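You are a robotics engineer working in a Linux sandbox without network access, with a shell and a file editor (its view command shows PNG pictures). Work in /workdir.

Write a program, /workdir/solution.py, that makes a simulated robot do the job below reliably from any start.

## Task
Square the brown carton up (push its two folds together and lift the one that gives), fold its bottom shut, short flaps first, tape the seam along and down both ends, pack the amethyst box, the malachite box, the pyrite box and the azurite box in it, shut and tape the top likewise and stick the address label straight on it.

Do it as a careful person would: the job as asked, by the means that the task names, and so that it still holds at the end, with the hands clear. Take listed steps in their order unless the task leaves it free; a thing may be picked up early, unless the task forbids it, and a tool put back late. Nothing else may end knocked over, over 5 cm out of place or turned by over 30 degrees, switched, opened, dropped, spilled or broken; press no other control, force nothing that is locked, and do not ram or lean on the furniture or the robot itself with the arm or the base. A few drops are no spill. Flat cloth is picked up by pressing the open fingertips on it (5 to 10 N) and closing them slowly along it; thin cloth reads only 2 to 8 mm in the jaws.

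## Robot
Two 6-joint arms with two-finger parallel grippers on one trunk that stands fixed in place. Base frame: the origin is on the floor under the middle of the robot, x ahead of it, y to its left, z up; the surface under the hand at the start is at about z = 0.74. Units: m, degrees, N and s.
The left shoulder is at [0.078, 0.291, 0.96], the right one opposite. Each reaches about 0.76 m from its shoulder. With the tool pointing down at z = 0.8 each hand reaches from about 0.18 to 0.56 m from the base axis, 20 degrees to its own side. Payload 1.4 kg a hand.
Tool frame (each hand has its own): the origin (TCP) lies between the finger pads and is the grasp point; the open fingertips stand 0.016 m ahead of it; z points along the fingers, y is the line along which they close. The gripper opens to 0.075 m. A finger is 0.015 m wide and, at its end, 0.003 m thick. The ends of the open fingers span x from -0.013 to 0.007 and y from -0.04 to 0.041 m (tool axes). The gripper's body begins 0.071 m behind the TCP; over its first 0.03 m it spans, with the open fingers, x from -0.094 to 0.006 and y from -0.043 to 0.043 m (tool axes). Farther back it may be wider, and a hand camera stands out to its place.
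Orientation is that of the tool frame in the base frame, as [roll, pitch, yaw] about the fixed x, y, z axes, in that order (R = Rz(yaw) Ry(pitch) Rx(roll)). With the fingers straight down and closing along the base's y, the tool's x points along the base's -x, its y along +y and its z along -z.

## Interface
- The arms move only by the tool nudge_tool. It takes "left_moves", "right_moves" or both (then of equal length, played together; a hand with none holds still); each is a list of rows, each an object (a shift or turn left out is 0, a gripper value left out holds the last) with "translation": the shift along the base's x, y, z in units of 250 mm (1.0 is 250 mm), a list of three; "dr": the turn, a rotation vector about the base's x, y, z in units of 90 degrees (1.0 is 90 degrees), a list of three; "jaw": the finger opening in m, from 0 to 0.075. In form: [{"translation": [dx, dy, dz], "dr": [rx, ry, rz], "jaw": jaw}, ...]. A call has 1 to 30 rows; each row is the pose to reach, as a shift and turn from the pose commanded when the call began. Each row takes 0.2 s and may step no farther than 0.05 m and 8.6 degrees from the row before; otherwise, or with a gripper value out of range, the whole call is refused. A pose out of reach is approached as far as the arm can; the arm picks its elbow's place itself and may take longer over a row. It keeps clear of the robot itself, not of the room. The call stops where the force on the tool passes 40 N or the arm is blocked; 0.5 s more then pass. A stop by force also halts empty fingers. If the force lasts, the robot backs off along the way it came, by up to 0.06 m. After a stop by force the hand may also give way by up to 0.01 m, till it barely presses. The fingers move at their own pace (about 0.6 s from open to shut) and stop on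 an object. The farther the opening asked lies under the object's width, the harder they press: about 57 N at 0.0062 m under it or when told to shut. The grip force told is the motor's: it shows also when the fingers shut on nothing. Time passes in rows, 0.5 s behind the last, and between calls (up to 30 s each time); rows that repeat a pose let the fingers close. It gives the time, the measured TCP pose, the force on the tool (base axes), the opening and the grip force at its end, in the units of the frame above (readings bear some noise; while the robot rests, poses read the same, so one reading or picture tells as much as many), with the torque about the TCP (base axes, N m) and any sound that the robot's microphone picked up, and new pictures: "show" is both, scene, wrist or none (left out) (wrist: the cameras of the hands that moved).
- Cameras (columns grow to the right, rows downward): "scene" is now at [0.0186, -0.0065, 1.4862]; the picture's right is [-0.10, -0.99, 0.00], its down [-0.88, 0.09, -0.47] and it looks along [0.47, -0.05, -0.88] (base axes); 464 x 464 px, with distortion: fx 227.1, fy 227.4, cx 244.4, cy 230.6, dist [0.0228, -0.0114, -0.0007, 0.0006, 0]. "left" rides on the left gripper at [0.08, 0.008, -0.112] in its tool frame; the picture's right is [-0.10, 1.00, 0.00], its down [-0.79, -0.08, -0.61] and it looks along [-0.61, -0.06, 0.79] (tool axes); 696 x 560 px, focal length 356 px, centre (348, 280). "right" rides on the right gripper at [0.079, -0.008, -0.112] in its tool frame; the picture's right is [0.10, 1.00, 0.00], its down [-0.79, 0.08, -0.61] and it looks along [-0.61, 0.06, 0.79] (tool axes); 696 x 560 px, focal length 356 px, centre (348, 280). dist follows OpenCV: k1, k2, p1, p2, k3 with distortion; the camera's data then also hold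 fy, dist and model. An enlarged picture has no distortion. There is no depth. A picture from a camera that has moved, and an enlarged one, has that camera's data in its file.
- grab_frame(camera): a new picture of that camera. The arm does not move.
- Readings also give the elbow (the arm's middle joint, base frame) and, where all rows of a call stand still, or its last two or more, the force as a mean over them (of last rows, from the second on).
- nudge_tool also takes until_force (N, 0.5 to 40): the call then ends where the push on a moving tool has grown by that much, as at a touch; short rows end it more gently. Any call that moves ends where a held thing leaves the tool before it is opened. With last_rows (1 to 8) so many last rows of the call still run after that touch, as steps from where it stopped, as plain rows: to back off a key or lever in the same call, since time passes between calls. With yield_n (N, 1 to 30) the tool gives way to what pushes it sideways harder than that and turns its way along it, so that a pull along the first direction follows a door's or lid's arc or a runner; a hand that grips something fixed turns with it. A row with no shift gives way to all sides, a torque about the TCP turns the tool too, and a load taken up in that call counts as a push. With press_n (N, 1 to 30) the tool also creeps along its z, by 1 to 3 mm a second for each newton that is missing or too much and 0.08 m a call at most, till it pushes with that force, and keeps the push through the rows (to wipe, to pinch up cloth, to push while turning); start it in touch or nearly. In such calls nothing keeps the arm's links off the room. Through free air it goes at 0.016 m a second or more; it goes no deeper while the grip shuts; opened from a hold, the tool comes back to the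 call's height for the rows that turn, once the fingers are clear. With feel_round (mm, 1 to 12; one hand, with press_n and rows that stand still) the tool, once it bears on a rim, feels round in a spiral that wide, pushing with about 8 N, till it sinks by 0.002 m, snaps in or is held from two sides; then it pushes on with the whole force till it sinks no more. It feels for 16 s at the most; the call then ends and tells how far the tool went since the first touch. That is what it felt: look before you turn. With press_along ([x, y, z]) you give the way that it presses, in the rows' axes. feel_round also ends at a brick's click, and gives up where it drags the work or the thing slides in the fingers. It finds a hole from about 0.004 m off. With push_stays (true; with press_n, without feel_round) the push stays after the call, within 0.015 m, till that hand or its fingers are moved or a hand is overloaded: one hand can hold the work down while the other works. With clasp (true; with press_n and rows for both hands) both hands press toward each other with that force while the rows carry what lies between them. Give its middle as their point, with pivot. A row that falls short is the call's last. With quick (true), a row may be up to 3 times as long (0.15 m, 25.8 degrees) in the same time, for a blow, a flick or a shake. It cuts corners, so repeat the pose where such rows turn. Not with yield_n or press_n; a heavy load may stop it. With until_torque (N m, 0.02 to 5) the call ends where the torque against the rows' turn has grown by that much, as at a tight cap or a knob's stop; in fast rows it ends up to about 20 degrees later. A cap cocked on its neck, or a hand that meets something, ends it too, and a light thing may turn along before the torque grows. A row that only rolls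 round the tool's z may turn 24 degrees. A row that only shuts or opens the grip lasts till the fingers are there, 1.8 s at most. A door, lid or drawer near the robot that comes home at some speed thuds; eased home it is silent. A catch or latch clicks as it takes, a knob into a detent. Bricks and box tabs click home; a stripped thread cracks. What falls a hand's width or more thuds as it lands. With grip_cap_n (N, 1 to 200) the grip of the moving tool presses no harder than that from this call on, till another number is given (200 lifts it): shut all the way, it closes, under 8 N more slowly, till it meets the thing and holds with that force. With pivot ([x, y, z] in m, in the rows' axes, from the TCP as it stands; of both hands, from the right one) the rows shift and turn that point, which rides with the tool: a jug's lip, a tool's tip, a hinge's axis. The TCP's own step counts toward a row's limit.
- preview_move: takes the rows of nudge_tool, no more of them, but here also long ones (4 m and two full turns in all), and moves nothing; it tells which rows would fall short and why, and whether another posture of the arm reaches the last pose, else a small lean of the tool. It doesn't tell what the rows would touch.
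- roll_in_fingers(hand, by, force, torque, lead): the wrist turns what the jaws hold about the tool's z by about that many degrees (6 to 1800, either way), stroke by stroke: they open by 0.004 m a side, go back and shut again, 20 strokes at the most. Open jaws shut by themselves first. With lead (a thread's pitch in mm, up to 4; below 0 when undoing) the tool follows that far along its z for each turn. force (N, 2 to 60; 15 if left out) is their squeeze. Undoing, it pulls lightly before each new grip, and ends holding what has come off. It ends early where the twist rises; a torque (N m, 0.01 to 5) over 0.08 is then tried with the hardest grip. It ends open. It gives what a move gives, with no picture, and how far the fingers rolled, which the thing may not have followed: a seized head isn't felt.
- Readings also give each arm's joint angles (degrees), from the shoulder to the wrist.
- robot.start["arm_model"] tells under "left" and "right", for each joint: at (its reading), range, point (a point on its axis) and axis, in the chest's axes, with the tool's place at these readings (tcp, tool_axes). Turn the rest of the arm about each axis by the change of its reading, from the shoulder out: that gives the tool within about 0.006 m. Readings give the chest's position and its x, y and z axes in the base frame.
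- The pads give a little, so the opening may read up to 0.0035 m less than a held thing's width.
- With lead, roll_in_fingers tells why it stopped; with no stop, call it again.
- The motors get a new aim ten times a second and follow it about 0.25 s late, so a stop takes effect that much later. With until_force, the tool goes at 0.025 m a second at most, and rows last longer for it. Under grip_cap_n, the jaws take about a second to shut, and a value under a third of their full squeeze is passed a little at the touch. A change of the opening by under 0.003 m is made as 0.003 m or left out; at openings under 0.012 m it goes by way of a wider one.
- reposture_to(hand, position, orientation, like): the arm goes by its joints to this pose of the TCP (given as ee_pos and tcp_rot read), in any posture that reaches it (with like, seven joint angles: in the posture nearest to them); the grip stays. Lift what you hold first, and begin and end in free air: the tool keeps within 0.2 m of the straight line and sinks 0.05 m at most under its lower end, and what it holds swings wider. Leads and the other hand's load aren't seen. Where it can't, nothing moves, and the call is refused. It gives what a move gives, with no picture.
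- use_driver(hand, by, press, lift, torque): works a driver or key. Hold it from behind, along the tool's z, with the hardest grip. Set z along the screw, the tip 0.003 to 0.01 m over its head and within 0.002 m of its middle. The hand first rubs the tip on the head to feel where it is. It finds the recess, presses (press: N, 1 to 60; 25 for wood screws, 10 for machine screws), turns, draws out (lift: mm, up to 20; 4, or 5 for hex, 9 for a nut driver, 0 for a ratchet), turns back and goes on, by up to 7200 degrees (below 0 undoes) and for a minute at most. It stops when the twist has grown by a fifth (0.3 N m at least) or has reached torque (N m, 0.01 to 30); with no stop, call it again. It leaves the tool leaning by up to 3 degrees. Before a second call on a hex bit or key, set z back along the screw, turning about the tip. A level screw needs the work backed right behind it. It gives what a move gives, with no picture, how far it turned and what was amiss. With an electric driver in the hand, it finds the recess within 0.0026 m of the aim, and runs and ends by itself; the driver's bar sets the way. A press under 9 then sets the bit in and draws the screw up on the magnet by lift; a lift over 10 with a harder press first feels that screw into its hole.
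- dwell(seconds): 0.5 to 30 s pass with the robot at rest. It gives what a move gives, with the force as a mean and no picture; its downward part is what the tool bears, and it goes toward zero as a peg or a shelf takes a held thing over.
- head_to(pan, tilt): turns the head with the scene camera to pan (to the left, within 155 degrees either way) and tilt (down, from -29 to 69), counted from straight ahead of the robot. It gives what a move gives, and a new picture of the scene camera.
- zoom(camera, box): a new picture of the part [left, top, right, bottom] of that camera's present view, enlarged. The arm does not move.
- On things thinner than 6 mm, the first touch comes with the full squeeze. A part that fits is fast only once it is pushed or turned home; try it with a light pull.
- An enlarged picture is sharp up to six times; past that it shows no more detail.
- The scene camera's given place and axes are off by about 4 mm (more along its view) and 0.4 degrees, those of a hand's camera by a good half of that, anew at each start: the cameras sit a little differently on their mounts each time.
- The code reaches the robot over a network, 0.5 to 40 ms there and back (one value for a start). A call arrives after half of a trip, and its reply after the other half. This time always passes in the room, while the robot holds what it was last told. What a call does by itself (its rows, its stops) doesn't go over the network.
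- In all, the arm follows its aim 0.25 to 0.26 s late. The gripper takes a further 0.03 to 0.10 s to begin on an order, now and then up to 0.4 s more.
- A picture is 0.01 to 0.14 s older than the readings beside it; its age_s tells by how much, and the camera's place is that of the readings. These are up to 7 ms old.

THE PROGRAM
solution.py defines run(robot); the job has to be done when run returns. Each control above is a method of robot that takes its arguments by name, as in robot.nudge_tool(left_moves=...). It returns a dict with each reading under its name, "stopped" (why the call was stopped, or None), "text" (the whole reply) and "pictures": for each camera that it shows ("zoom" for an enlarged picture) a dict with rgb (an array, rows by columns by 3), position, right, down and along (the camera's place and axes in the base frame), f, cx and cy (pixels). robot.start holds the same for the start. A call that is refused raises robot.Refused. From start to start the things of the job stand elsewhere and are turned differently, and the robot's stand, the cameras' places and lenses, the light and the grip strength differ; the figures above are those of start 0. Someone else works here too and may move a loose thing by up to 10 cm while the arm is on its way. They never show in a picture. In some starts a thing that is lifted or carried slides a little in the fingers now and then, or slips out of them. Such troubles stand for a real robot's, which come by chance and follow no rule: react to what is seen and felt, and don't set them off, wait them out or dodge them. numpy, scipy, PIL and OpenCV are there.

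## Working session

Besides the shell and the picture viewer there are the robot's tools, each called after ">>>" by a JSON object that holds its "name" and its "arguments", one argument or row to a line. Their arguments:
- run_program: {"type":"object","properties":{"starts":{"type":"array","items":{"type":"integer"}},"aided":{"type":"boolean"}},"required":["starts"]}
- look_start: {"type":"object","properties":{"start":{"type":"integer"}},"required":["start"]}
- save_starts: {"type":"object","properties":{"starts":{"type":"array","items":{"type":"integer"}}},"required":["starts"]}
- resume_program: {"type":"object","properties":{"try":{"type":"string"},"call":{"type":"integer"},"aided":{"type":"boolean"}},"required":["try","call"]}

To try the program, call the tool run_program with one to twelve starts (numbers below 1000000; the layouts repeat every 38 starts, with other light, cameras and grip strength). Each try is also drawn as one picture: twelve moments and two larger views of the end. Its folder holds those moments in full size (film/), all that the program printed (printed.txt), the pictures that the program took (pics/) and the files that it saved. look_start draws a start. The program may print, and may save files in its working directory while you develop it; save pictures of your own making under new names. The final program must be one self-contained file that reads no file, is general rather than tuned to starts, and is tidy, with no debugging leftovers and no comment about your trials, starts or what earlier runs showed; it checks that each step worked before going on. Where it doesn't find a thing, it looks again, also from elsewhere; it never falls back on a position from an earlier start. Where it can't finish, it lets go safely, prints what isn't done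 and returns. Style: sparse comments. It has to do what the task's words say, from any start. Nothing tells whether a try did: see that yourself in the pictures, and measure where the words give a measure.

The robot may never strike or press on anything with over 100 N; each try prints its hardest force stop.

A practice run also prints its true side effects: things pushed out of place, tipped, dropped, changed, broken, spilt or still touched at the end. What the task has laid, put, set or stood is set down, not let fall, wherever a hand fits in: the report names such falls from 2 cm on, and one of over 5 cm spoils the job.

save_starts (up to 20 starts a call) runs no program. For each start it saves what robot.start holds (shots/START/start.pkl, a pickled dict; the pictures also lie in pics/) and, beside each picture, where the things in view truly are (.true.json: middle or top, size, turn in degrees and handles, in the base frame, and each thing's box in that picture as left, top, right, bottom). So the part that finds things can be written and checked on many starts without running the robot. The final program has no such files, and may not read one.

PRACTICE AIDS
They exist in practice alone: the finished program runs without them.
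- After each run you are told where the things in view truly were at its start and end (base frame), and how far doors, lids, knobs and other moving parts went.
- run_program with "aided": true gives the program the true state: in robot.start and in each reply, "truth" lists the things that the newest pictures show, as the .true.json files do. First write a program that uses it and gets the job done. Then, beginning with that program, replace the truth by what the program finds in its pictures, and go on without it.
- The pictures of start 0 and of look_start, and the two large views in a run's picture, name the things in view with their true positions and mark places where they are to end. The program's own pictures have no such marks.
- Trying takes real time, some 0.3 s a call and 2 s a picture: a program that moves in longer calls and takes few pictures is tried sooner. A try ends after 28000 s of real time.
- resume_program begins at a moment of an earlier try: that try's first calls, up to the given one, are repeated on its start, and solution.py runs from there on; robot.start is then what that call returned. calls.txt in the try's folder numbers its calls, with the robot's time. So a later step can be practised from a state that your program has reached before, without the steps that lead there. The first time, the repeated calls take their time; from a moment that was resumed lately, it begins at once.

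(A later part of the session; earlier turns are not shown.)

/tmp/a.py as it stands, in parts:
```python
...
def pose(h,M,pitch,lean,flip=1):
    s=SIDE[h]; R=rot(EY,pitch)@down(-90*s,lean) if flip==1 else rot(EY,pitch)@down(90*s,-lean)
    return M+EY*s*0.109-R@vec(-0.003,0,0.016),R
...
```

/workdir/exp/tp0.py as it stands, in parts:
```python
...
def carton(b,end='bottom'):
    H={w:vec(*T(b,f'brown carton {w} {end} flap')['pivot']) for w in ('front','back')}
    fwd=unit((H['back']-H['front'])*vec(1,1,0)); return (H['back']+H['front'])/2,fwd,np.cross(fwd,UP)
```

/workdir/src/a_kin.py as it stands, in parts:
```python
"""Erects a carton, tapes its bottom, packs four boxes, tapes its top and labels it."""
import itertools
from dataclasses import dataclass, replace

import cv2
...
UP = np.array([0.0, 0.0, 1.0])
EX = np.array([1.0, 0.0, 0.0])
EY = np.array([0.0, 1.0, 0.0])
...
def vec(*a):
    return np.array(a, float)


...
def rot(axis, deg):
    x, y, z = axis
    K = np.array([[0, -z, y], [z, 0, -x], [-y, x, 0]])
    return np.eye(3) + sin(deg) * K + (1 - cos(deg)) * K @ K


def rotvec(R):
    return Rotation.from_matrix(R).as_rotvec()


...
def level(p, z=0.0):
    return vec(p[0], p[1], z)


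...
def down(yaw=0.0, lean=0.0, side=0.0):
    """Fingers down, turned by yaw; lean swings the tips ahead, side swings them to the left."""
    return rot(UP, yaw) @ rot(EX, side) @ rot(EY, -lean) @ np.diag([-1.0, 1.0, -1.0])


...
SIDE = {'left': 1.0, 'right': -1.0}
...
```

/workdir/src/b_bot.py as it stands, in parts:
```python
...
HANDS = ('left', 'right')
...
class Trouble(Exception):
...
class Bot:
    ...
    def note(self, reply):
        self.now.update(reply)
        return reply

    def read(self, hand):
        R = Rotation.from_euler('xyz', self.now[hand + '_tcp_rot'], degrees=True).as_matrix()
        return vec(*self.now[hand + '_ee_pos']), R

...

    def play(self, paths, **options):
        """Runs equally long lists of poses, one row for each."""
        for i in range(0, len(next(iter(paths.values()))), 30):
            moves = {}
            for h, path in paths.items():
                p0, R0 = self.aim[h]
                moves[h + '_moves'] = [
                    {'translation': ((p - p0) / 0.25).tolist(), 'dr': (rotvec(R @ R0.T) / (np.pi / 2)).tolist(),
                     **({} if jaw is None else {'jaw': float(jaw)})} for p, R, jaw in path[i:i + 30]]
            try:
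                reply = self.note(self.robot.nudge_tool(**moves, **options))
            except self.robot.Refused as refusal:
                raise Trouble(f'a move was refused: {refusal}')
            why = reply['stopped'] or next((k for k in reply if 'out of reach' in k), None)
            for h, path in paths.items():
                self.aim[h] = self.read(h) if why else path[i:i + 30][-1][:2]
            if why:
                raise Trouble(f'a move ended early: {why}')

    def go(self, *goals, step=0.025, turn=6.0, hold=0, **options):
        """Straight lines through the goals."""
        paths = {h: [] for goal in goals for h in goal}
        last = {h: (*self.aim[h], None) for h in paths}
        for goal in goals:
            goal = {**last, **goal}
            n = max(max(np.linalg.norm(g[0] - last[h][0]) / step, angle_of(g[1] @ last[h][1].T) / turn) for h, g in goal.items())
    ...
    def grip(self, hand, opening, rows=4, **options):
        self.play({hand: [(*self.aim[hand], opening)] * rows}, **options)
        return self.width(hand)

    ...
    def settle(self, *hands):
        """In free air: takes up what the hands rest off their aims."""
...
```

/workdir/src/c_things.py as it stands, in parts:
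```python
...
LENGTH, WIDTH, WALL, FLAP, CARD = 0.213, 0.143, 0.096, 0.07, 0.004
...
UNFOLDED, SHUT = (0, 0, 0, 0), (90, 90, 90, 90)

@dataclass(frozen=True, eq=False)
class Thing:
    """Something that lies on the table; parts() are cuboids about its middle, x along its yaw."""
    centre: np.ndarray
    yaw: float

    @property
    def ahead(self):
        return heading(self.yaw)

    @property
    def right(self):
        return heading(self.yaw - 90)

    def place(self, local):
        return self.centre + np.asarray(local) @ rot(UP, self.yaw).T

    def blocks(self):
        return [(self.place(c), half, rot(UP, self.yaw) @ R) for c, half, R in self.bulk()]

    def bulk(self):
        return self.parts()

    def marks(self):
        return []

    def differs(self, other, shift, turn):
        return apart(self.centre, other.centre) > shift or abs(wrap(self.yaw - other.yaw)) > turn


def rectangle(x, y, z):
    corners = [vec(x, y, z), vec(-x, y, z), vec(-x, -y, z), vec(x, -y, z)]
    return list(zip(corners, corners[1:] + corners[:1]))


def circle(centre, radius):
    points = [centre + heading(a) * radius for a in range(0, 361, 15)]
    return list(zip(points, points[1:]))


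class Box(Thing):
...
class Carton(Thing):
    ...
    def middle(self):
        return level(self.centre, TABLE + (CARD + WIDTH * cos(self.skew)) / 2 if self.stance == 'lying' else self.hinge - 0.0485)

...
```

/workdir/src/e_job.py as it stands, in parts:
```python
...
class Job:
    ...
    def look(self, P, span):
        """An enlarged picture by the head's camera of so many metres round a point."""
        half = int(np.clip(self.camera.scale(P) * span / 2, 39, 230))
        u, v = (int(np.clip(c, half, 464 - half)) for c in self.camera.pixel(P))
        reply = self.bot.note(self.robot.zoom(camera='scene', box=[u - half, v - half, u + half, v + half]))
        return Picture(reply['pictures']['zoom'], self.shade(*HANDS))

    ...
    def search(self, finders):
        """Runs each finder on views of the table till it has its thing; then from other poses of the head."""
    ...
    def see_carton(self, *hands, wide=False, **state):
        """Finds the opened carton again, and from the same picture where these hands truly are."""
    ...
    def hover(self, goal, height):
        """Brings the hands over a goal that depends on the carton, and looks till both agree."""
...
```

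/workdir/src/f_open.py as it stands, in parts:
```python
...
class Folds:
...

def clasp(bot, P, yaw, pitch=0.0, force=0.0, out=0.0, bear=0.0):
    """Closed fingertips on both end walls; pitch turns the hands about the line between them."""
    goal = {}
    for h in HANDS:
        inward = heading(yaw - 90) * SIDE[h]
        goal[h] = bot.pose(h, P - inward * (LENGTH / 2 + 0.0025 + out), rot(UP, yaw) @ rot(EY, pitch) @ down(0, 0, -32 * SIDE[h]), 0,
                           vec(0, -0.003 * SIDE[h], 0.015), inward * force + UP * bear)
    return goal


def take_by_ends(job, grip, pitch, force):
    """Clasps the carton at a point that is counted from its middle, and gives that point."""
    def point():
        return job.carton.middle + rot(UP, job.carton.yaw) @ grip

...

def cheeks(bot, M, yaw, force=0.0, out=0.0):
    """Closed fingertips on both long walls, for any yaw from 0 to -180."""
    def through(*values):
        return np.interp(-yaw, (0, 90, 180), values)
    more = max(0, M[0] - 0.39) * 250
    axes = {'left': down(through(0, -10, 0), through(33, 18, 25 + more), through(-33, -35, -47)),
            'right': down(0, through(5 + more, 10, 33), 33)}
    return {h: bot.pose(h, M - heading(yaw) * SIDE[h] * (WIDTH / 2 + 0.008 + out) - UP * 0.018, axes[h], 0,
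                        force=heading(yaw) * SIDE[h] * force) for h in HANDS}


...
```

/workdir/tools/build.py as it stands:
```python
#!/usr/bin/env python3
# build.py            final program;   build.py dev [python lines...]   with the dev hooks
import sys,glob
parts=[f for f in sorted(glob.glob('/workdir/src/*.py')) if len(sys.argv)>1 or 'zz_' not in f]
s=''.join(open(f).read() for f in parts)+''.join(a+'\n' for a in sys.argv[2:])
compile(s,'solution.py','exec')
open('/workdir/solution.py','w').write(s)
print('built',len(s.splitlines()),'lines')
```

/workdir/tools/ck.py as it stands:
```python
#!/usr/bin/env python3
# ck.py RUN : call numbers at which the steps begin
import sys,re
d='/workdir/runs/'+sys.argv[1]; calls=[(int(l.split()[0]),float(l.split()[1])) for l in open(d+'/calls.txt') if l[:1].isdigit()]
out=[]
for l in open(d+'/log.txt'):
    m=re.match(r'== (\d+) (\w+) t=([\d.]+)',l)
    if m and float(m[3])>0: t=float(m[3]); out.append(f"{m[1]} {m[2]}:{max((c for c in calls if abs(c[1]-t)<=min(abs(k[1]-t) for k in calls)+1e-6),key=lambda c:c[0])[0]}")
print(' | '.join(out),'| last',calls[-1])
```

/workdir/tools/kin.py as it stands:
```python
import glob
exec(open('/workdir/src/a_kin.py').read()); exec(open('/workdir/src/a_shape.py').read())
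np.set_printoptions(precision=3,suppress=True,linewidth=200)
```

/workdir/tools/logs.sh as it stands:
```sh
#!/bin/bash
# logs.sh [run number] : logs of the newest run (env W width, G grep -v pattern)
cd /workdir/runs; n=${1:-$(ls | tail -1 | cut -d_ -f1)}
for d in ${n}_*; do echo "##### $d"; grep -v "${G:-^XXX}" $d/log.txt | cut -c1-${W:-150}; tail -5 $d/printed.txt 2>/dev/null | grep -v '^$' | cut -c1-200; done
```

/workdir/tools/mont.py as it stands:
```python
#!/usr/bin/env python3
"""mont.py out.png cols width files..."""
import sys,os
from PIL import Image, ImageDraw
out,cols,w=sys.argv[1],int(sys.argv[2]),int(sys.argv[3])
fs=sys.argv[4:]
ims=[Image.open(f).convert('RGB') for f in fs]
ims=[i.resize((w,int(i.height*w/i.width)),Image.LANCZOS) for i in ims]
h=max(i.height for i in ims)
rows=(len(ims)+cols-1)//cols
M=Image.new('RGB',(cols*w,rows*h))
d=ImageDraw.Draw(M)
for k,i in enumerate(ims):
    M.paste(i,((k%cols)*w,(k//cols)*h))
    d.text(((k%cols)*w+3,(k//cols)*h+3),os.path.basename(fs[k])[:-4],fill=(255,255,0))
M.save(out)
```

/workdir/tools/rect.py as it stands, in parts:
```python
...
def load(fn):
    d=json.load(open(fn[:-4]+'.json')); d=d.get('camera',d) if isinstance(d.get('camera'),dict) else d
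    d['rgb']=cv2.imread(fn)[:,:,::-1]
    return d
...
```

```bash
cd /workdir && W=170 tools/logs.sh; cut -c1-170 runs/062_start4/moves.txt | awk '{ $2=substr($2,1,16); print}'
```

```text
##### 062_start4
resumed /workdir/runs/061_start4/ck_02.pkl
== 2 stand_up t=57.8
  62 see see_carton<hover<take_by_ends<tip_ov [409 -123] y1 s0 sc0.59 err[-2 -0] C[414 -126 814] y-90 t0 W92 B-0/0/0/0 T-0/0/?/?
  75 see see_carton<tip_over<stand_up<DO None sc0.13 err C[392 -72 812] y-66 t0 W77 B0/0/1/0 T-0/0/?/0
  75 see see_carton<see_carton<tip_over<stand None sc0.13 err C[392 -72 812] y-66 t0 W77 B0/0/1/0 T-0/0/?/0
  TROUBLE the carton is not as expected
FAILED Trouble('the carton is not as expected')
C[392 -72 812] y-66 t0 W77 B0/0/1/0 T-0/0/?/0
62 travel<travel<ho l[378 12 845] e[-0 1 1] w0 r[380 -265 843] e[0 -2 -1] w0 C[414 -126 814] y-90 t0 W92 B-0/0/0/0 T-0/0/?/?
64 take_by_ends<tip l[379 8 817] e[2 -0 3] w0 r[383 -258 815] e[2 -2 1] w0 C[414 -126 814] y-90 t0 W92 B-0/0/0/0 T-0/0/?/?
65 settle<take_by_e l[376 8 814] e[-1 -0 -0] w0 r[379 -255 812] e[-2 1 -1] w0 C[414 -126 814] y-90 t0 W92 B-0/0/0/0 T-0/0/?/?
66 take_by_ends<tip l[374 -14 815] e[-5 17 -13] w0 r[376 -232 812] e[1 -11 -7] w0 C[414 -126 814] y-90 t0 W92 B-0/0/0/0 T-0/0/?/0
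71 tip_over<stand_u l[370 27 931] e[-4 0 -3] w0 r[369 -167 931] e[-3 0 -2] w0 C[392 -72 812] y-66 t0 W77 B0/0/1/0 T-0/0/?/0
72 tip_over<stand_u l[372 27 897] e[-2 0 -2] w0 r[370 -166 898] e[-2 1 1] w0 C[392 -72 812] y-66 t0 W77 B0/0/1/0 T-0/0/?/0
74 let_go<tip_over< l[372 65 886] e[-1 -2 -4] w0 r[370 -204 890] e[-3 3 -0] w0 C[392 -72 812] y-66 t0 W77 B0/0/1/0 T-0/0/?/0
75 let_go<tip_over< l[370 88 914] e[-3 0 -6] w0 r[369 -224 916] e[-4 3 -5] w0 C[392 -72 812] y-66 t0 W77 B0/0/1/0 T-0/0/?/0
```

```bash
cd /workdir && cat > /tmp/x.py <<'E'
def test(job):
    bot=job.bot; force=4
    start=take_by_ends(job,EX*-0.028,-22,force); yaw=job.carton.yaw
    job.look(start,0.35)
    for k in range(1,10):
        bot.go(clasp(bot,start+UP*0.012*k,yaw,-22,force,bear=0.35),step=0.012); job.look(start+UP*0.03,0.4)
STEPS=(survey,square_up,test)
E
python3 tools/build.py dev "$(cat /tmp/x.py)"
```

```text
built 1299 lines
```

>>> {"name": "resume_program", "arguments": {
  "try": "055_start4",
  "call": 31,
  "aided": true
}}

```text
start 4: the program ran to its end; ended at 76 s after 24 calls; force stops 0; side effects: swap carton right is still touched; swap carton left is still touched; picture: runs/063_start4/film.png
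truly, at the start (base frame, m): brown carton middle [0.43, -0.035, 0.742], turned -90.0 degrees; amethyst box middle [0.335, 0.172, 0.757], turned -85.0 degrees; brown carton inside top [0.387, -0.035, 0.813], turned -90.0 degrees; malachite box middle [0.328, 0.37, 0.757], turned -53.0 degrees; pyrite box middle [0.577, 0.111, 0.757], turned 16.0 degrees; azurite box middle [0.462, 0.319, 0.757], turned -9.0 degrees; address label middle [0.56, 0.22, 0.815], turned -90.0 degrees; brown carton left bottom flap middle [0.35, 0.0, 0.748], turned to 0.0 degrees (shut 90.0, open 0.0); brown carton front bottom flap middle [0.346, -0.035, 0.742], turned to 0.0 degrees (shut 90.0, open 0.0); brown carton left wall middle [0.429, 0.0, 0.748], turned to 2.0 degrees (shut 90.0, open 0.0); brown carton back bottom flap middle [0.346, -0.175, 0.751], turned to 0.0 degrees (shut 90.0, open 0.0); brown carton back wall middle [0.43, -0.175, 0.751], turned to 178.0 degrees (shut 90.0, open 0.0); brown carton left top flap middle [0.509, 0.0, 0.748], turned to 0.0 degrees (shut 90.0, open 0.0); brown carton front top flap middle [0.513, -0.035, 0.742], turned to 0.0 degrees (shut 90.0, open 0.0); label feeder middle [0.586, 0.22, 0.777], turned -90.0 degrees; brown carton back top flap middle [0.513, -0.175, 0.751], turned to 0.0 degrees (shut 90.0, open 0.0)
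truly, at the end (base frame, m): brown carton middle [0.332, -0.127, 0.855], turned -90.0 degrees; amethyst box middle [0.335, 0.172, 0.757], turned -85.0 degrees; brown carton inside top [0.378, -0.127, 0.924], turned -90.0 degrees; malachite box middle [0.328, 0.37, 0.757], turned -53.0 degrees; azurite box middle [0.462, 0.319, 0.757], turned -9.0 degrees; address label middle [0.56, 0.22, 0.815], turned -90.0 degrees; brown carton right bottom flap middle [0.361, -0.233, 0.958], turned to 0.0 degrees (shut 90.0, open 0.0); brown carton left bottom flap middle [0.36, -0.02, 0.958], turned to -0.0 degrees (shut 90.0, open 0.0); brown carton left wall middle [0.396, -0.02, 0.886], turned to 90.3 degrees (shut 90.0, open 0.0); brown carton right wall middle [0.397, -0.233, 0.887], turned to 90.3 degrees (shut 90.0, open 0.0); brown carton left top flap middle [0.432, -0.02, 0.815], turned to -0.0 degrees (shut 90.0, open 0.0); brown carton right top flap middle [0.433, -0.234, 0.815], turned to 0.0 degrees (shut 90.0, open 0.0); brown carton back bottom flap middle [0.423, -0.126, 0.994], turned to 0.0 degrees (shut 90.0, open 0.0); brown carton front bottom flap middle [0.295, -0.127, 0.93], turned to 0.0 degrees (shut 90.0, open 0.0); brown carton back wall middle [0.461, -0.126, 0.919], turned to 89.7 degrees (shut 90.0, open 0.0); brown carton front top flap middle [0.37, -0.128, 0.78], turned to 0.3 degrees (shut 90.0, open 0.0)
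truly, parts that move: brown carton left bottom flap turns from 90 (shut) to 0 (open) degrees: 0 at the start, 0 to 0 on the way, -0 at the end; brown carton front bottom flap turns from 90 (shut) to 0 (open) degrees: 0 at the start, 0 to 0 on the way, 0 at the end; brown carton left wall turns from 90 (shut) to 0 (open) degrees: 2 at the start, 2 to 92 on the way, 90.3 at the end; brown carton back bottom flap turns from 90 (shut) to 0 (open) degrees: 0 at the start, 0 to 0 on the way, 0 at the end; brown carton back wall turns from 90 (shut) to 0 (open) degrees: 178 at the start, 88 to 178 on the way, 89.7 at the end; brown carton left top flap turns from 90 (shut) to 0 (open) degrees: 0 at the start, 0 to 0 on the way, -0 at the end; brown carton front top flap turns from 90 (shut) to 0 (open) degrees: 0 at the start, 0 to 0.3 on the way, 0.3 at the end; brown carton back top flap turns from 90 (shut) to 0 (open) degrees: 0 at the start, 0 to 0 on the way, 0 at the end
```

```bash
cd /workdir && cut -c1-170 runs/063_start4/moves.txt | awk '{ $2=substr($2,1,8); print}'; ls runs/063_start4/pics | head -30; python3 tools/mont.py /tmp/m.png 4 380 $(ls runs/063_start4/pics/*zoom*.png | sed -n '2,9p')
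```

```text
62 travel<t l[383 13 845] e[-0 2 1] w0 r[385 -265 843] e[0 -1 -0] w0 C[414 -126 814] y-90 t0 W92 B-0/0/?/0 T-0/0/?/0
64 take_by_ l[384 8 817] e[2 -0 3] w0 r[387 -257 815] e[2 -1 1] w0 C[414 -126 814] y-90 t0 W92 B-0/0/0/0 T-0/0/?/?
65 settle<t l[382 8 815] e[-1 -1 1] w0 C[414 -126 814] y-90 t0 W92 B-0/0/0/0 T-0/0/?/?
66 take_by_ l[381 -15 815] e[-3 16 -13] w0 r[384 -233 814] e[4 -12 -4] w0 C[414 -128 814] y-90 t0 W91 B-0/0/0/0 T-0/0/?/0
68 test<DO l[379 -14 820] e[-6 18 -21] w0 r[381 -233 823] e[1 -12 -9] w0 C[412 -126 819] y-90 t2 W91 B-0/0/0/0 T-0/0/?/0
68 test<DO l[379 -14 832] e[-5 17 -21] w0 r[382 -233 835] e[1 -12 -8] w0 C[412 -126 828] y-90 t7 W91 B-0/0/0/0 T-0/0/?/0
70 test<DO l[380 -14 845] e[-5 17 -20] w0 r[382 -233 848] e[2 -12 -8] w0 C[412 -126 838] y-90 t12 W90 B-0/0/0/0 T-0/0/?/?
70 test<DO l[379 -14 856] e[-5 17 -21] w0 r[382 -233 861] e[1 -12 -7] w0 C[411 -126 846] y-90 t18 W90 B-0/0/0/0 T-0/0/?/?
72 test<DO l[380 -14 867] e[-4 17 -21] w0 r[383 -233 871] e[2 -12 -9] w0 C[410 -126 855] y-90 t23 W90 B-0/0/0/0 T-0/0/?/?
72 test<DO l[381 -14 879] e[-3 17 -21] w0 r[383 -233 884] e[2 -12 -8] w0 C[409 -127 864] y-90 t30 W90 B-0/0/0/0 T-0/0/?/?
74 test<DO l[380 -14 893] e[-3 17 -19] w0 r[382 -233 896] e[2 -12 -8] w0 C[406 -126 872] y-90 t40 W90 B-0/0/0/0 T-0/0/?/?
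75 test<DO l[380 -14 904] e[-3 17 -21] w0 r[383 -233 907] e[2 -12 -9] w0 C[402 -126 879] y-90 t51 W90 B-0/0/0/0 T-0/0/?/?
76 test<DO l[380 -13 915] e[-3 17 -20] w0 r[383 -233 919] e[2 -12 -9] w0 C[396 -126 887] y-90 t63 W90 B-0/0/0/0 T?/0/0/?
041_zoom.json
041_zoom.png
043_zoom.json
043_zoom.png
048_zoom.json
048_zoom.png
050_zoom.json
050_zoom.png
052_zoom.json
052_zoom.png
055_zoom.json
055_zoom.png
057_zoom.json
057_zoom.png
059_zoom.json
059_zoom.png
061_zoom.json
061_zoom.png
063_zoom.json
063_zoom.png
066_zoom.json
066_zoom.png
068_zoom.json
068_zoom.png
```

View /tmp/m.png

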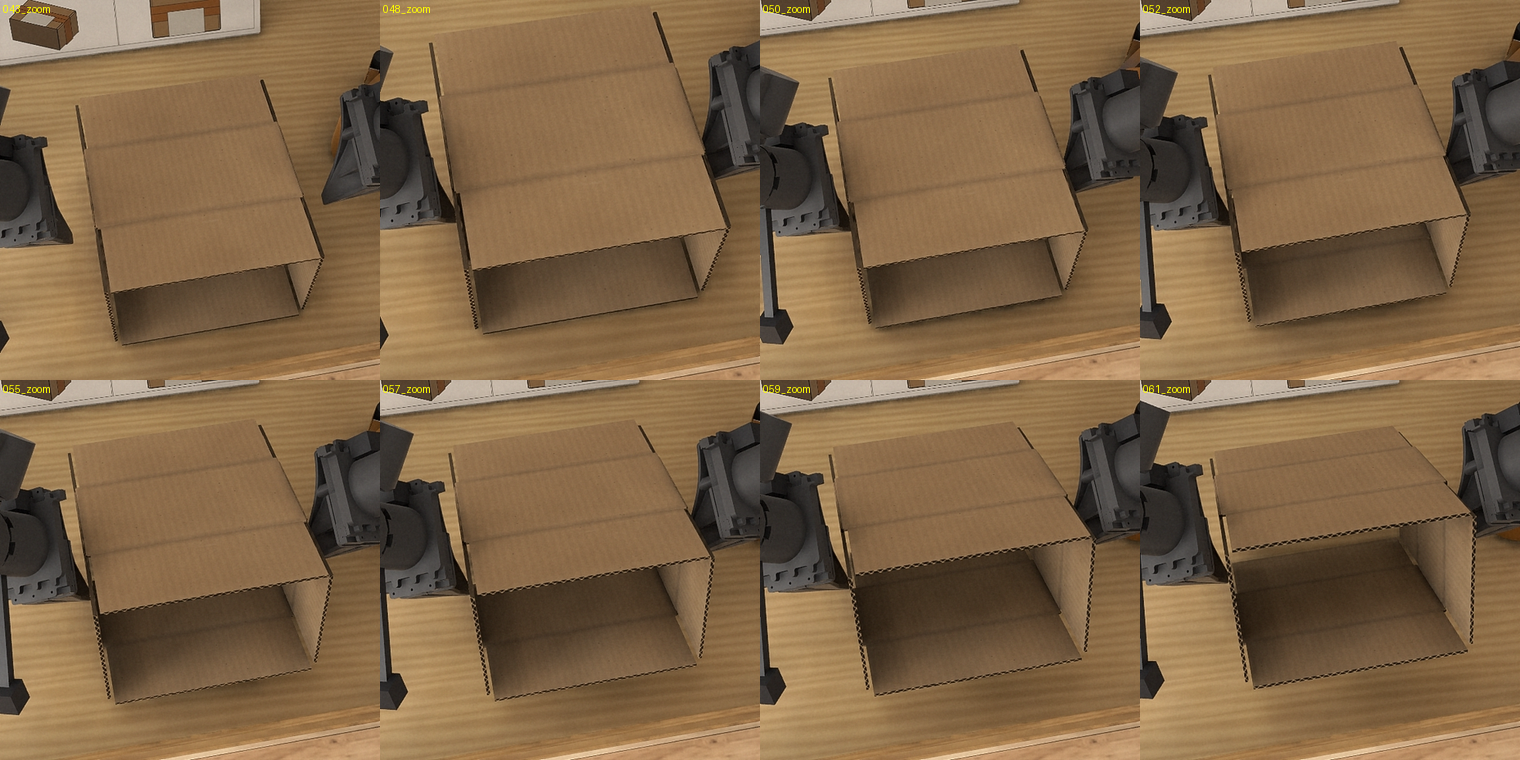

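```bash
cd /workdir && cat > /tmp/x.py <<'E'
def test(job):
    bot=job.bot; force=4; grip=EX*-0.033; before=job.carton
    start=take_by_ends(job,grip,-22,force); yaw=job.carton.yaw
    low=level(job.spot,0.8915); high=level(low,0.9265); mid=level((start+high)/2,high[2])
    job.look(start,0.35)
    for t in np.linspace(0,1,6)[1:]:
        bot.go(clasp(bot,start+(mid-start)*t,yaw,-22,force,bear=0.35),step=0.012); job.look(start+UP*0.03,0.45)
    for t in np.linspace(0,1,5)[1:]:
        bot.go(clasp(bot,mid+(high-mid)*t,0,-22+28*t,force,bear=0.35),step=0.012,turn=4); job.look(mid,0.45)
STEPS=(survey,square_up,test)
E
python3 tools/build.py dev "$(cat /tmp/x.py)"
```

```text
built 1302 lines
```

>>> {"name": "resume_program", "arguments": {
  "try": "055_start4",
  "call": 31,
  "aided": true
}}

```text
start 4: the program ran to its end; ended at 76 s after 24 calls; force stops 0; side effects: swap carton left bottom is still touched; swap carton right bottom is still touched; picture: runs/064_start4/film.png
truly, at the start (base frame, m): brown carton middle [0.43, -0.035, 0.742], turned -90.0 degrees; amethyst box middle [0.335, 0.172, 0.757], turned -85.0 degrees; brown carton inside top [0.387, -0.035, 0.813], turned -90.0 degrees; malachite box middle [0.328, 0.37, 0.757], turned -53.0 degrees; pyrite box middle [0.577, 0.111, 0.757], turned 16.0 degrees; azurite box middle [0.462, 0.319, 0.757], turned -9.0 degrees; address label middle [0.56, 0.22, 0.815], turned -90.0 degrees; brown carton left bottom flap middle [0.35, 0.0, 0.748], turned to 0.0 degrees (shut 90.0, open 0.0); brown carton front bottom flap middle [0.346, -0.035, 0.742], turned to 0.0 degrees (shut 90.0, open 0.0); brown carton left wall middle [0.429, 0.0, 0.748], turned to 2.0 degrees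 (shut 90.0, open 0.0); brown carton back bottom flap middle [0.346, -0.175, 0.751], turned to 0.0 degrees (shut 90.0, open 0.0); brown carton back wall middle [0.43, -0.175, 0.751], turned to 178.0 degrees (shut 90.0, open 0.0); brown carton left top flap middle [0.509, 0.0, 0.748], turned to 0.0 degrees (shut 90.0, open 0.0); brown carton front top flap middle [0.513, -0.035, 0.742], turned to 0.0 degrees (shut 90.0, open 0.0); label feeder middle [0.586, 0.22, 0.777], turned -90.0 degrees; brown carton back top flap middle [0.513, -0.175, 0.751], turned to 0.0 degrees (shut 90.0, open 0.0)
truly, at the end (base frame, m): brown carton middle [0.3, -0.066, 0.883], turned -82.0 degrees; amethyst box middle [0.335, 0.172, 0.757], turned -85.0 degrees; brown carton inside top [0.375, -0.056, 0.918], turned -82.0 degrees; malachite box middle [0.328, 0.37, 0.757], turned -53.0 degrees; azurite box middle [0.462, 0.319, 0.757], turned -9.0 degrees; address label middle [0.56, 0.22, 0.815], turned -90.0 degrees; brown carton left bottom flap middle [0.364, 0.031, 0.956], turned to 0.0 degrees (shut 90.0, open 0.0); brown carton right bottom flap middle [0.394, -0.18, 0.955], turned to 0.0 degrees (shut 90.0, open 0.0); brown carton left wall middle [0.356, 0.031, 0.876], turned to 74.3 degrees (shut 90.0, open 0.0); brown carton right wall middle [0.386, -0.181, 0.876], turned to 74.3 degrees (shut 90.0, open 0.0); brown carton front bottom flap middle [0.308, -0.066, 0.966], turned to 0.0 degrees (shut 90.0, open 0.0); brown carton back bottom flap middle [0.45, -0.083, 0.953], turned to 0.0 degrees (shut 90.0, open 0.0); brown carton left top flap middle [0.348, 0.03, 0.797], turned to -0.0 degrees (shut 90.0, open 0.0); brown carton right top flap middle [0.378, -0.182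, 0.796], turned to 0.0 degrees (shut 90.0, open 0.0); brown carton back wall middle [0.442, -0.084, 0.869], turned to 105.7 degrees (shut 90.0, open 0.0); brown carton front top flap middle [0.292, -0.067, 0.8], turned to 0.3 degrees (shut 90.0, open 0.0)
truly, parts that move: brown carton left bottom flap turns from 90 (shut) to 0 (open) degrees: 0 at the start, 0 to 0 on the way, 0 at the end; brown carton front bottom flap turns from 90 (shut) to 0 (open) degrees: 0 at the start, 0 to 0 on the way, 0 at the end; brown carton left wall turns from 90 (shut) to 0 (open) degrees: 2 at the start, 2 to 92 on the way, 74.3 at the end; brown carton back bottom flap turns from 90 (shut) to 0 (open) degrees: 0 at the start, 0 to 0 on the way, 0 at the end; brown carton back wall turns from 90 (shut) to 0 (open) degrees: 178 at the start, 88 to 178 on the way, 105.7 at the end; brown carton left top flap turns from 90 (shut) to 0 (open) degrees: 0 at the start, 0 to 0 on the way, -0 at the end; brown carton front top flap turns from 90 (shut) to 0 (open) degrees: 0 at the start, 0 to 0.3 on the way, 0.3 at the end; brown carton back top flap turns from 90 (shut) to 0 (open) degrees: 0 at the start, 0 to 0 on the way, 0 at the end
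```

```bash
cd /workdir && cut -c1-170 runs/064_start4/moves.txt | awk '{ $2=substr($2,1,8); print}'
```

```text
62 travel<t l[378 13 845] e[-0 2 1] w0 r[381 -265 843] e[1 -1 -0] w0 C[414 -126 814] y-90 t0 W92 B-0/0/0/0 T-0/0/?/?
64 take_by_ l[379 8 818] e[2 -1 4] w0 r[383 -257 816] e[2 -1 2] w0 C[414 -126 814] y-90 t0 W92 B-0/0/0/0 T-0/0/?/?
65 settle<t l[377 9 813] e[-1 1 -1] w0 r[380 -256 813] e[-1 -0 -1] w0 C[414 -126 814] y-90 t0 W92 B-0/0/0/0 T-0/0/?/?
66 take_by_ l[376 -14 815] e[-4 16 -13] w0 r[376 -233 811] e[1 -12 -7] w0 C[414 -126 814] y-90 t0 W91 B-0/0/0/0 T-0/0/?/0
68 test<DO l[374 -9 831] e[-5 17 -21] w0 r[375 -227 832] e[0 -12 -10] w0 C[413 -122 828] y-90 t6 W89 B-0/0/0/0 T-0/0/?/0
69 test<DO l[373 -3 853] e[-5 17 -21] w0 r[375 -221 855] e[0 -11 -10] w0 C[412 -116 844] y-89 t14 W88 B-0/0/0/0 T-0/0/?/?
70 test<DO l[373 3 876] e[-4 17 -20] w0 r[375 -216 878] e[0 -11 -10] w0 C[409 -110 860] y-90 t25 W87 B-0/0/0/0 T-0/0/?/?
71 test<DO l[372 8 899] e[-4 16 -19] w0 r[374 -211 901] e[0 -11 -9] w0 C[405 -106 876] y-89 t38 W87 B-0/0/0/0 T-0/0/?/?
72 test<DO l[372 13 920] e[-4 16 -20] w0 r[374 -206 923] e[1 -11 -11] w0 C[373 -104 881] y-86 t92 W84 B-0/0/0/0 T-0/0/?/?
73 test<DO l[371 18 925] e[-5 13 -13] w0 r[373 -198 926] e[0 -10 -7] w0 C[374 -96 876] y-83 t93 W76 B0/0/0/0 T-0/0/?/?
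74 test<DO l[372 25 926] e[-3 12 -11] w0 r[372 -190 925] e[-0 -9 -8] w0 C[372 -88 876] y-83 t95 W76 B0/0/0/0 T-0/0/?/?
75 test<DO l[370 31 924] e[-4 11 -11] w0 r[371 -184 925] e[-1 -10 -8] w0 C[370 -82 876] y-82 t96 W74 B0/0/0/0 T-0/0/?/?
76 test<DO l[370 37 925] e[-3 10 -9] w0 r[371 -177 925] e[-1 -9 -7] w0 C[370 -76 876] y-82 t96 W74 B0/0/0/0 T-0/0/?/?
```

```bash
cd /workdir && python3 - <<'E'
s=open('src/f_open.py').read()
a=s.index('def clasp('); b=s.index('def cheeks(')
s=s[:a]+'''@dataclass(frozen=True, eq=False)
class Clasp:
    """Closed fingertips on both end walls.

    pitch turns the hands about the line between them. The right one is set off by askew and the left one
    against it, so that their push shears the carton.
    """
    point: np.ndarray
    yaw: float
    pitch: float = 0.0
    askew: tuple = (0, 0, 0)

    def goal(self, bot, force=0.0, out=0.0, up=0.0, bear=0.0):
        goal, turn = {}, rot(UP, self.yaw)
        for h, s in SIDE.items():
            P = self.point + turn @ (EY * (LENGTH / 2 + 0.0025 + out) - self.askew) * s + UP * up
            goal[h] = bot.pose(h, P, turn @ rot(EY, self.pitch) @ down(0, 0, -32 * s), 0, vec(0, -0.003 * s, 0.015),
                               turn @ EY * -s * force + UP * bear)
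        return goal


def take_by_ends(job, grip, force, **how):
    """Clasps the carton at a point that is counted from its middle."""
    def clasp():
        return Clasp(job.carton.middle + rot(UP, job.carton.yaw) @ grip, job.carton.yaw, **how)
    bot = job.bot
    job.hover(lambda: clasp().goal(bot, out=0.025), 0.03)
    bot.go(clasp().goal(bot, out=0.02))
    bot.settle(*HANDS)
    bot.go(clasp().goal(bot), clasp().goal(bot, force), step=0.008)
    return clasp()


def let_go(bot, clasp):
    bot.go(clasp.goal(bot), clasp.goal(bot, out=0.025), step=0.01)
    bot.go(clasp.goal(bot, out=0.045, up=0.03))


def tip_over(job, grip, askew=(0, 0, 0), **state):
    """Lifts the carton off its middle, so that it swings a quarter turn, and sets it down on the work spot."""
    bot, force, turn = job.bot, 3.5, rot(EY, -90 * np.sign(grip[0]))
    first, last = (-22, 6) if grip[0] < 0 else (6, -26)
    start = take_by_ends(job, grip, force, pitch=first, askew=askew)
    job.carton = replace(job.carton, centre=job.spot, yaw=0, skew=0, **state)
    end = Clasp(job.carton.middle + turn @ grip, 0, last, turn @ askew)
    top = end.point[2] + 0.03
    over = Clasp(level((start.point + end.point) / 2, top), start.yaw / 2, first, (askew + 2 * end.askew) / 3)
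    bot.go(over.goal(bot, force, bear=0.35), end.goal(bot, force, up=0.03, bear=0.35), step=0.007, turn=3)
    bot.go(end.goal(bot, force, up=0.012, bear=0.35), end.goal(bot, force), step=0.008)
    let_go(bot, end)
    job.see_carton()


def stand_up(job):
    """The fingertips bear against the creases, which would let the carton sag."""
    job.front_is_near = not job.carton.turned
    way = 1 if job.front_is_near else -1
    tip_over(job, EX * -0.026 * way, UP * 0.007 * way, stance='bottom up')
    straighten(job)


def turn_upright(job):
    tip_over(job, vec(-0.042, 0, -0.01), stance='lying')
    tip_over(job, EX * -0.03, stance='upright', flaps=UNFOLDED)
    job.front_is_near = not job.front_is_near
    straighten(job)


def straighten(job):
    """Slides the standing carton back to the work spot, and square, where it has drifted."""
    for _ in range(3):
        skew = job.carton.skew
        if not job.carton.differs(Thing(job.spot, 0), 0.018, 7) and -5 < skew < 8:
            return
        askew = EX * (0.022 if skew < -3 else -0.006 if skew > 6 else 0.007 * (job.carton.stance == 'bottom up'))
        take_by_ends(job, np.zeros(3), 3, askew=askew)
        job.carton = replace(job.carton, centre=job.spot, yaw=0, skew=0)
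        there = Clasp(job.carton.middle, 0, askew=askew)
        job.bot.go(there.goal(job.bot, 3), step=0.01, turn=3)
        let_go(job.bot, there)
        job.see_carton()


'''+s[b:]
open('src/f_open.py','w').write(s)
E
python3 tools/build.py dev
```

```text
built 1306 lines
```

>>> {"name": "resume_program", "arguments": {
  "try": "055_start4",
  "call": 31,
  "aided": true
}}

```text
start 4: the program ran to its end; ended at 92 s after 20 calls; force stops 0; side effects: swap carton right is still touched; swap carton left is still touched; swap carton left bottom is still touched; swap carton right bottom is still touched; picture: runs/065_start4/film.png
truly, at the start (base frame, m): brown carton middle [0.43, -0.035, 0.742], turned -90.0 degrees; amethyst box middle [0.335, 0.172, 0.757], turned -85.0 degrees; brown carton inside top [0.387, -0.035, 0.813], turned -90.0 degrees; malachite box middle [0.328, 0.37, 0.757], turned -53.0 degrees; pyrite box middle [0.577, 0.111, 0.757], turned 16.0 degrees; azurite box middle [0.462, 0.319, 0.757], turned -9.0 degrees; address label middle [0.56, 0.22, 0.815], turned -90.0 degrees; brown carton left bottom flap middle [0.35, 0.0, 0.748], turned to 0.0 degrees (shut 90.0, open 0.0); brown carton front bottom flap middle [0.346, -0.035, 0.742], turned to 0.0 degrees (shut 90.0, open 0.0); brown carton left wall middle [0.429, 0.0, 0.748], turned to 2.0 degrees (shut 90.0, open 0.0); brown carton back bottom flap middle [0.346, -0.175, 0.751], turned to 0.0 degrees (shut 90.0, open 0.0); brown carton back wall middle [0.43, -0.175, 0.751], turned to 178.0 degrees (shut 90.0, open 0.0); brown carton left top flap middle [0.509, 0.0, 0.748], turned to 0.0 degrees (shut 90.0, open 0.0); brown carton front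 top flap middle [0.513, -0.035, 0.742], turned to 0.0 degrees (shut 90.0, open 0.0); label feeder middle [0.586, 0.22, 0.777], turned -90.0 degrees; brown carton back top flap middle [0.513, -0.175, 0.751], turned to 0.0 degrees (shut 90.0, open 0.0)
truly, at the end (base frame, m): brown carton middle [0.303, -0.081, 0.859], turned -90.0 degrees; amethyst box middle [0.335, 0.172, 0.757], turned -85.0 degrees; brown carton inside top [0.375, -0.081, 0.901], turned -90.0 degrees; malachite box middle [0.328, 0.37, 0.757], turned -53.0 degrees; azurite box middle [0.462, 0.319, 0.757], turned -9.0 degrees; address label middle [0.56, 0.22, 0.815], turned -90.0 degrees; brown carton left bottom flap middle [0.375, 0.018, 0.869], turned to 166.6 degrees (shut 90.0, open 0.0); brown carton right bottom flap middle [0.374, -0.178, 0.869], turned to 165.6 degrees (shut 90.0, open 0.0); brown carton left wall middle [0.375, 0.026, 0.859], turned to 90.5 degrees (shut 90.0, open 0.0); brown carton right wall middle [0.375, -0.187, 0.859], turned to 90.5 degrees (shut 90.0, open 0.0); brown carton left top flap middle [0.375, 0.026, 0.779], turned to -0.0 degrees (shut 90.0, open 0.0); brown carton right top flap middle [0.374, -0.187, 0.779], turned to 0.0 degrees (shut 90.0, open 0.0); brown carton front bottom flap middle [0.303, -0.081, 0.943], turned to 0.0 degrees (shut 90.0, open 0.0); brown carton back wall middle [0.447, -0.08, 0.859], turned to 89.5 degrees (shut 90.0, open 0.0); brown carton front top flap middle [0.303, -0.081, 0.775], turned to 0.4 degrees (shut 90.0, open 0.0); brown carton back bottom flap middle [0.447, -0.08, 0.943], turned to 0.0 degrees (shut 90.0, open 0.0)
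truly, parts that move: brown carton left bottom flap turns from 90 (shut) to 0 (open) degrees: 0 at the start, 0 to 166.6 on the way, 166.6 at the end; brown carton front bottom flap turns from 90 (shut) to 0 (open) degrees: 0 at the start, 0 to 0 on the way, 0 at the end; brown carton left wall turns from 90 (shut) to 0 (open) degrees: 2 at the start, 2 to 92 on the way, 90.5 at the end; brown carton back bottom flap turns from 90 (shut) to 0 (open) degrees: 0 at the start, 0 to 0 on the way, 0 at the end; brown carton back wall turns from 90 (shut) to 0 (open) degrees: 178 at the start, 88 to 178 on the way, 89.5 at the end; brown carton left top flap turns from 90 (shut) to 0 (open) degrees: 0 at the start, 0 to 0 on the way, -0 at the end; brown carton front top flap turns from 90 (shut) to 0 (open) degrees: 0 at the start, 0 to 0.4 on the way, 0.4 at the end; brown carton back top flap turns from 90 (shut) to 0 (open) degrees: 0 at the start, 0 to 0 on the way, 0 at the end
```

```bash
cd /workdir && cat > tools/mv.sh <<'E'
#!/bin/bash
# mv.sh [run_start] : compact moves
cd /workdir/runs; d=${1:-$(ls | tail -1)}
awk '{ $2=substr($2,1,12); print}' $d/moves.txt | sed -e 's/ e\[[^]]*\]//g' | cut -c1-${W:-150}
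E
chmod +x tools/mv.sh; W=170 tools/logs.sh; tools/mv.sh
```

```text
##### 065_start4
resumed /workdir/runs/064_start4/ck_02.pkl
== 2 stand_up t=57.8
  62 see see_carton<hover<take_by_ends<tip_ov [409 -123] y1 s0 sc0.59 err[-2 -0] C[414 -126 814] y-90 t0 W92 B-0/0/?/0 T-0/0/?/0
  76 see see_carton<tip_over<stand_up<DO [372 -72] y-1 s3 sc0.54 err[1 -1] C[374 -74 859] y-91 t90 W92 B-0/0/0/0 T-0/0/?/?
== 3 fold_shut t=76.4
  79 see see_carton<hover<fold_short_flaps<fo [372 -74] y0 s0 sc0.52 err[0 -3] C[374 -74 859] y-91 t90 W92 B-0/0/0/0 T-0/0/?/?
  TROUBLE a move ended early: stopped in row 2 (left hand): the held thing left the tool; the commanded pose is now the measured one
FAILED Trouble('a move ended early: stopped in row 2 (left hand): the held thing left the tool; the commanded pose is now the measured one')
C[375 -80 859] y-90 t90 W90 B167/166/0/? T-0/0/0/?
62 travel<trave l[385 12 838] w0 r[388 -265 851] w0 C[414 -126 814] y-90 t0 W92 B-0/0/?/0 T-0/0/?/0
64 take_by_ends l[386 8 811] w0 r[389 -257 823] w0 C[414 -126 814] y-90 t0 W92 B-0/0/0/0 T-0/0/?/?
65 settle<take_ l[384 9 806] w0 r[387 -255 819] w0 C[414 -126 814] y-90 t0 W92 B-0/0/0/0 T-0/0/?/?
67 take_by_ends l[383 -14 808] w0 r[383 -232 819] w0 C[414 -126 814] y-90 t0 W92 B-0/0/0/0 T-0/0/?/0
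72 tip_over<sta l[363 39 912] w0 r[378 -179 913] w0 C[372 -74 880] y-91 t95 W92 B-0/0/0/0 T-0/0/?/?
74 tip_over<sta l[365 39 886] w0 r[380 -179 888] w0 C[374 -74 859] y-91 t90 W92 B-0/0/0/0 T-0/0/?/?
76 let_go<tip_o l[365 66 878] w0 r[377 -204 883] w0 C[374 -74 859] y-91 t90 W92 B-0/0/0/0 T-0/0/?/?
76 let_go<tip_o l[363 88 907] w0 r[377 -225 909] w0 C[374 -74 859] y-91 t90 W92 B-0/0/0/0 T-0/0/?/?
78 travel<trave l[352 100 959] w75 r[347 -241 962] w75 C[374 -74 859] y-91 t90 W92 B-0/0/0/0 T-0/0/?/?
79 settle<hover l[353 100 964] w75 r[347 -242 964] w75 C[374 -74 859] y-91 t90 W92 B-0/0/0/0 T-0/0/?/?
81 fold_short_f l[350 92 942] w75 r[350 -241 939] w75 C[374 -74 859] y-91 t90 W92 B-0/0/0/0 T-0/0/?/?
82 settle<fold_ l[349 93 935] w75 C[374 -74 859] y-91 t90 W92 B-0/0/0/0 T-0/0/?/?
86 fold_short_f l[349 35 877] w75 r[349 -180 879] w75 C[376 -78 859] y-90 t90 W91 B129/126/0/0 T-0/0/?/?
87 fold_short_f l[352 21 871] w58 r[351 -169 874] w58 C[376 -78 859] y-90 t90 W91 B130/131/0/0 T-0/0/?/?
90 fold_short_f l[351 19 871] w30 r[350 -169 872] w30 C[375 -80 859] y-90 t90 W91 B144/143/0/0 T-0/0/?/?
92 fold_short_f l[350 27 869] w12 r[349 -176 871] w13 C[375 -80 859] y-90 t90 W90 B167/166/0/? T-0/0/0/?
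```

```bash
cd /workdir && python3 - <<'E'
s=open('src/b_bot.py').read()
a=s.index('    def play('); b=s.index('    def go(')
s=s[:a]+'''    def play(self, paths, **options):
        """Runs equally long lists of poses, one row for each."""
        moves = {}
        for h, path in paths.items():
            p0, R0 = self.aim[h]
            moves[h + '_moves'] = [
                {'translation': ((p - p0) / 0.25).tolist(), 'dr': (rotvec(R @ R0.T) / (np.pi / 2)).tolist(),
                 **({} if jaw is None else {'jaw': float(jaw)})} for p, R, jaw in path[:30]]
        try:
            reply = self.note(self.robot.nudge_tool(**moves, **options))
        except self.robot.Refused as refusal:
            raise Trouble(f'a move was refused: {refusal}')
        why, done = reply['stopped'] or next((k for k in reply if 'out of reach' in k), None), 30
        for h, path in paths.items():
            self.aim[h] = self.read(h) if why else path[:30][-1][:2]
        if why:
            # Card that springs from the fingers ends a call as a dropped load does.
            if 'left the tool' not in why or any(self.load[h] and h + ' hand' in why for h in paths):
                raise Trouble(f'a move ended early: {why}')
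            done = int(re.search(r'row (\\d+)', why)[1])
            self.go({h: path[:done][-1] for h, path in paths.items()}, **options)
        if done < len(next(iter(paths.values()))):
            self.play({h: path[done:] for h, path in paths.items()}, **options)

'''+s[b:]
open('src/b_bot.py','w').write(s)
s=open('src/a_kin.py').read()
s=s.replace("import itertools\n","import itertools\nimport re\n")
open('src/a_kin.py','w').write(s)
E
python3 tools/build.py dev; python3 tools/ck.py 065_start4
```

```text
built 1312 lines
2 stand_up:31 | 3 fold_shut:40 | last (51, 91.8)
```

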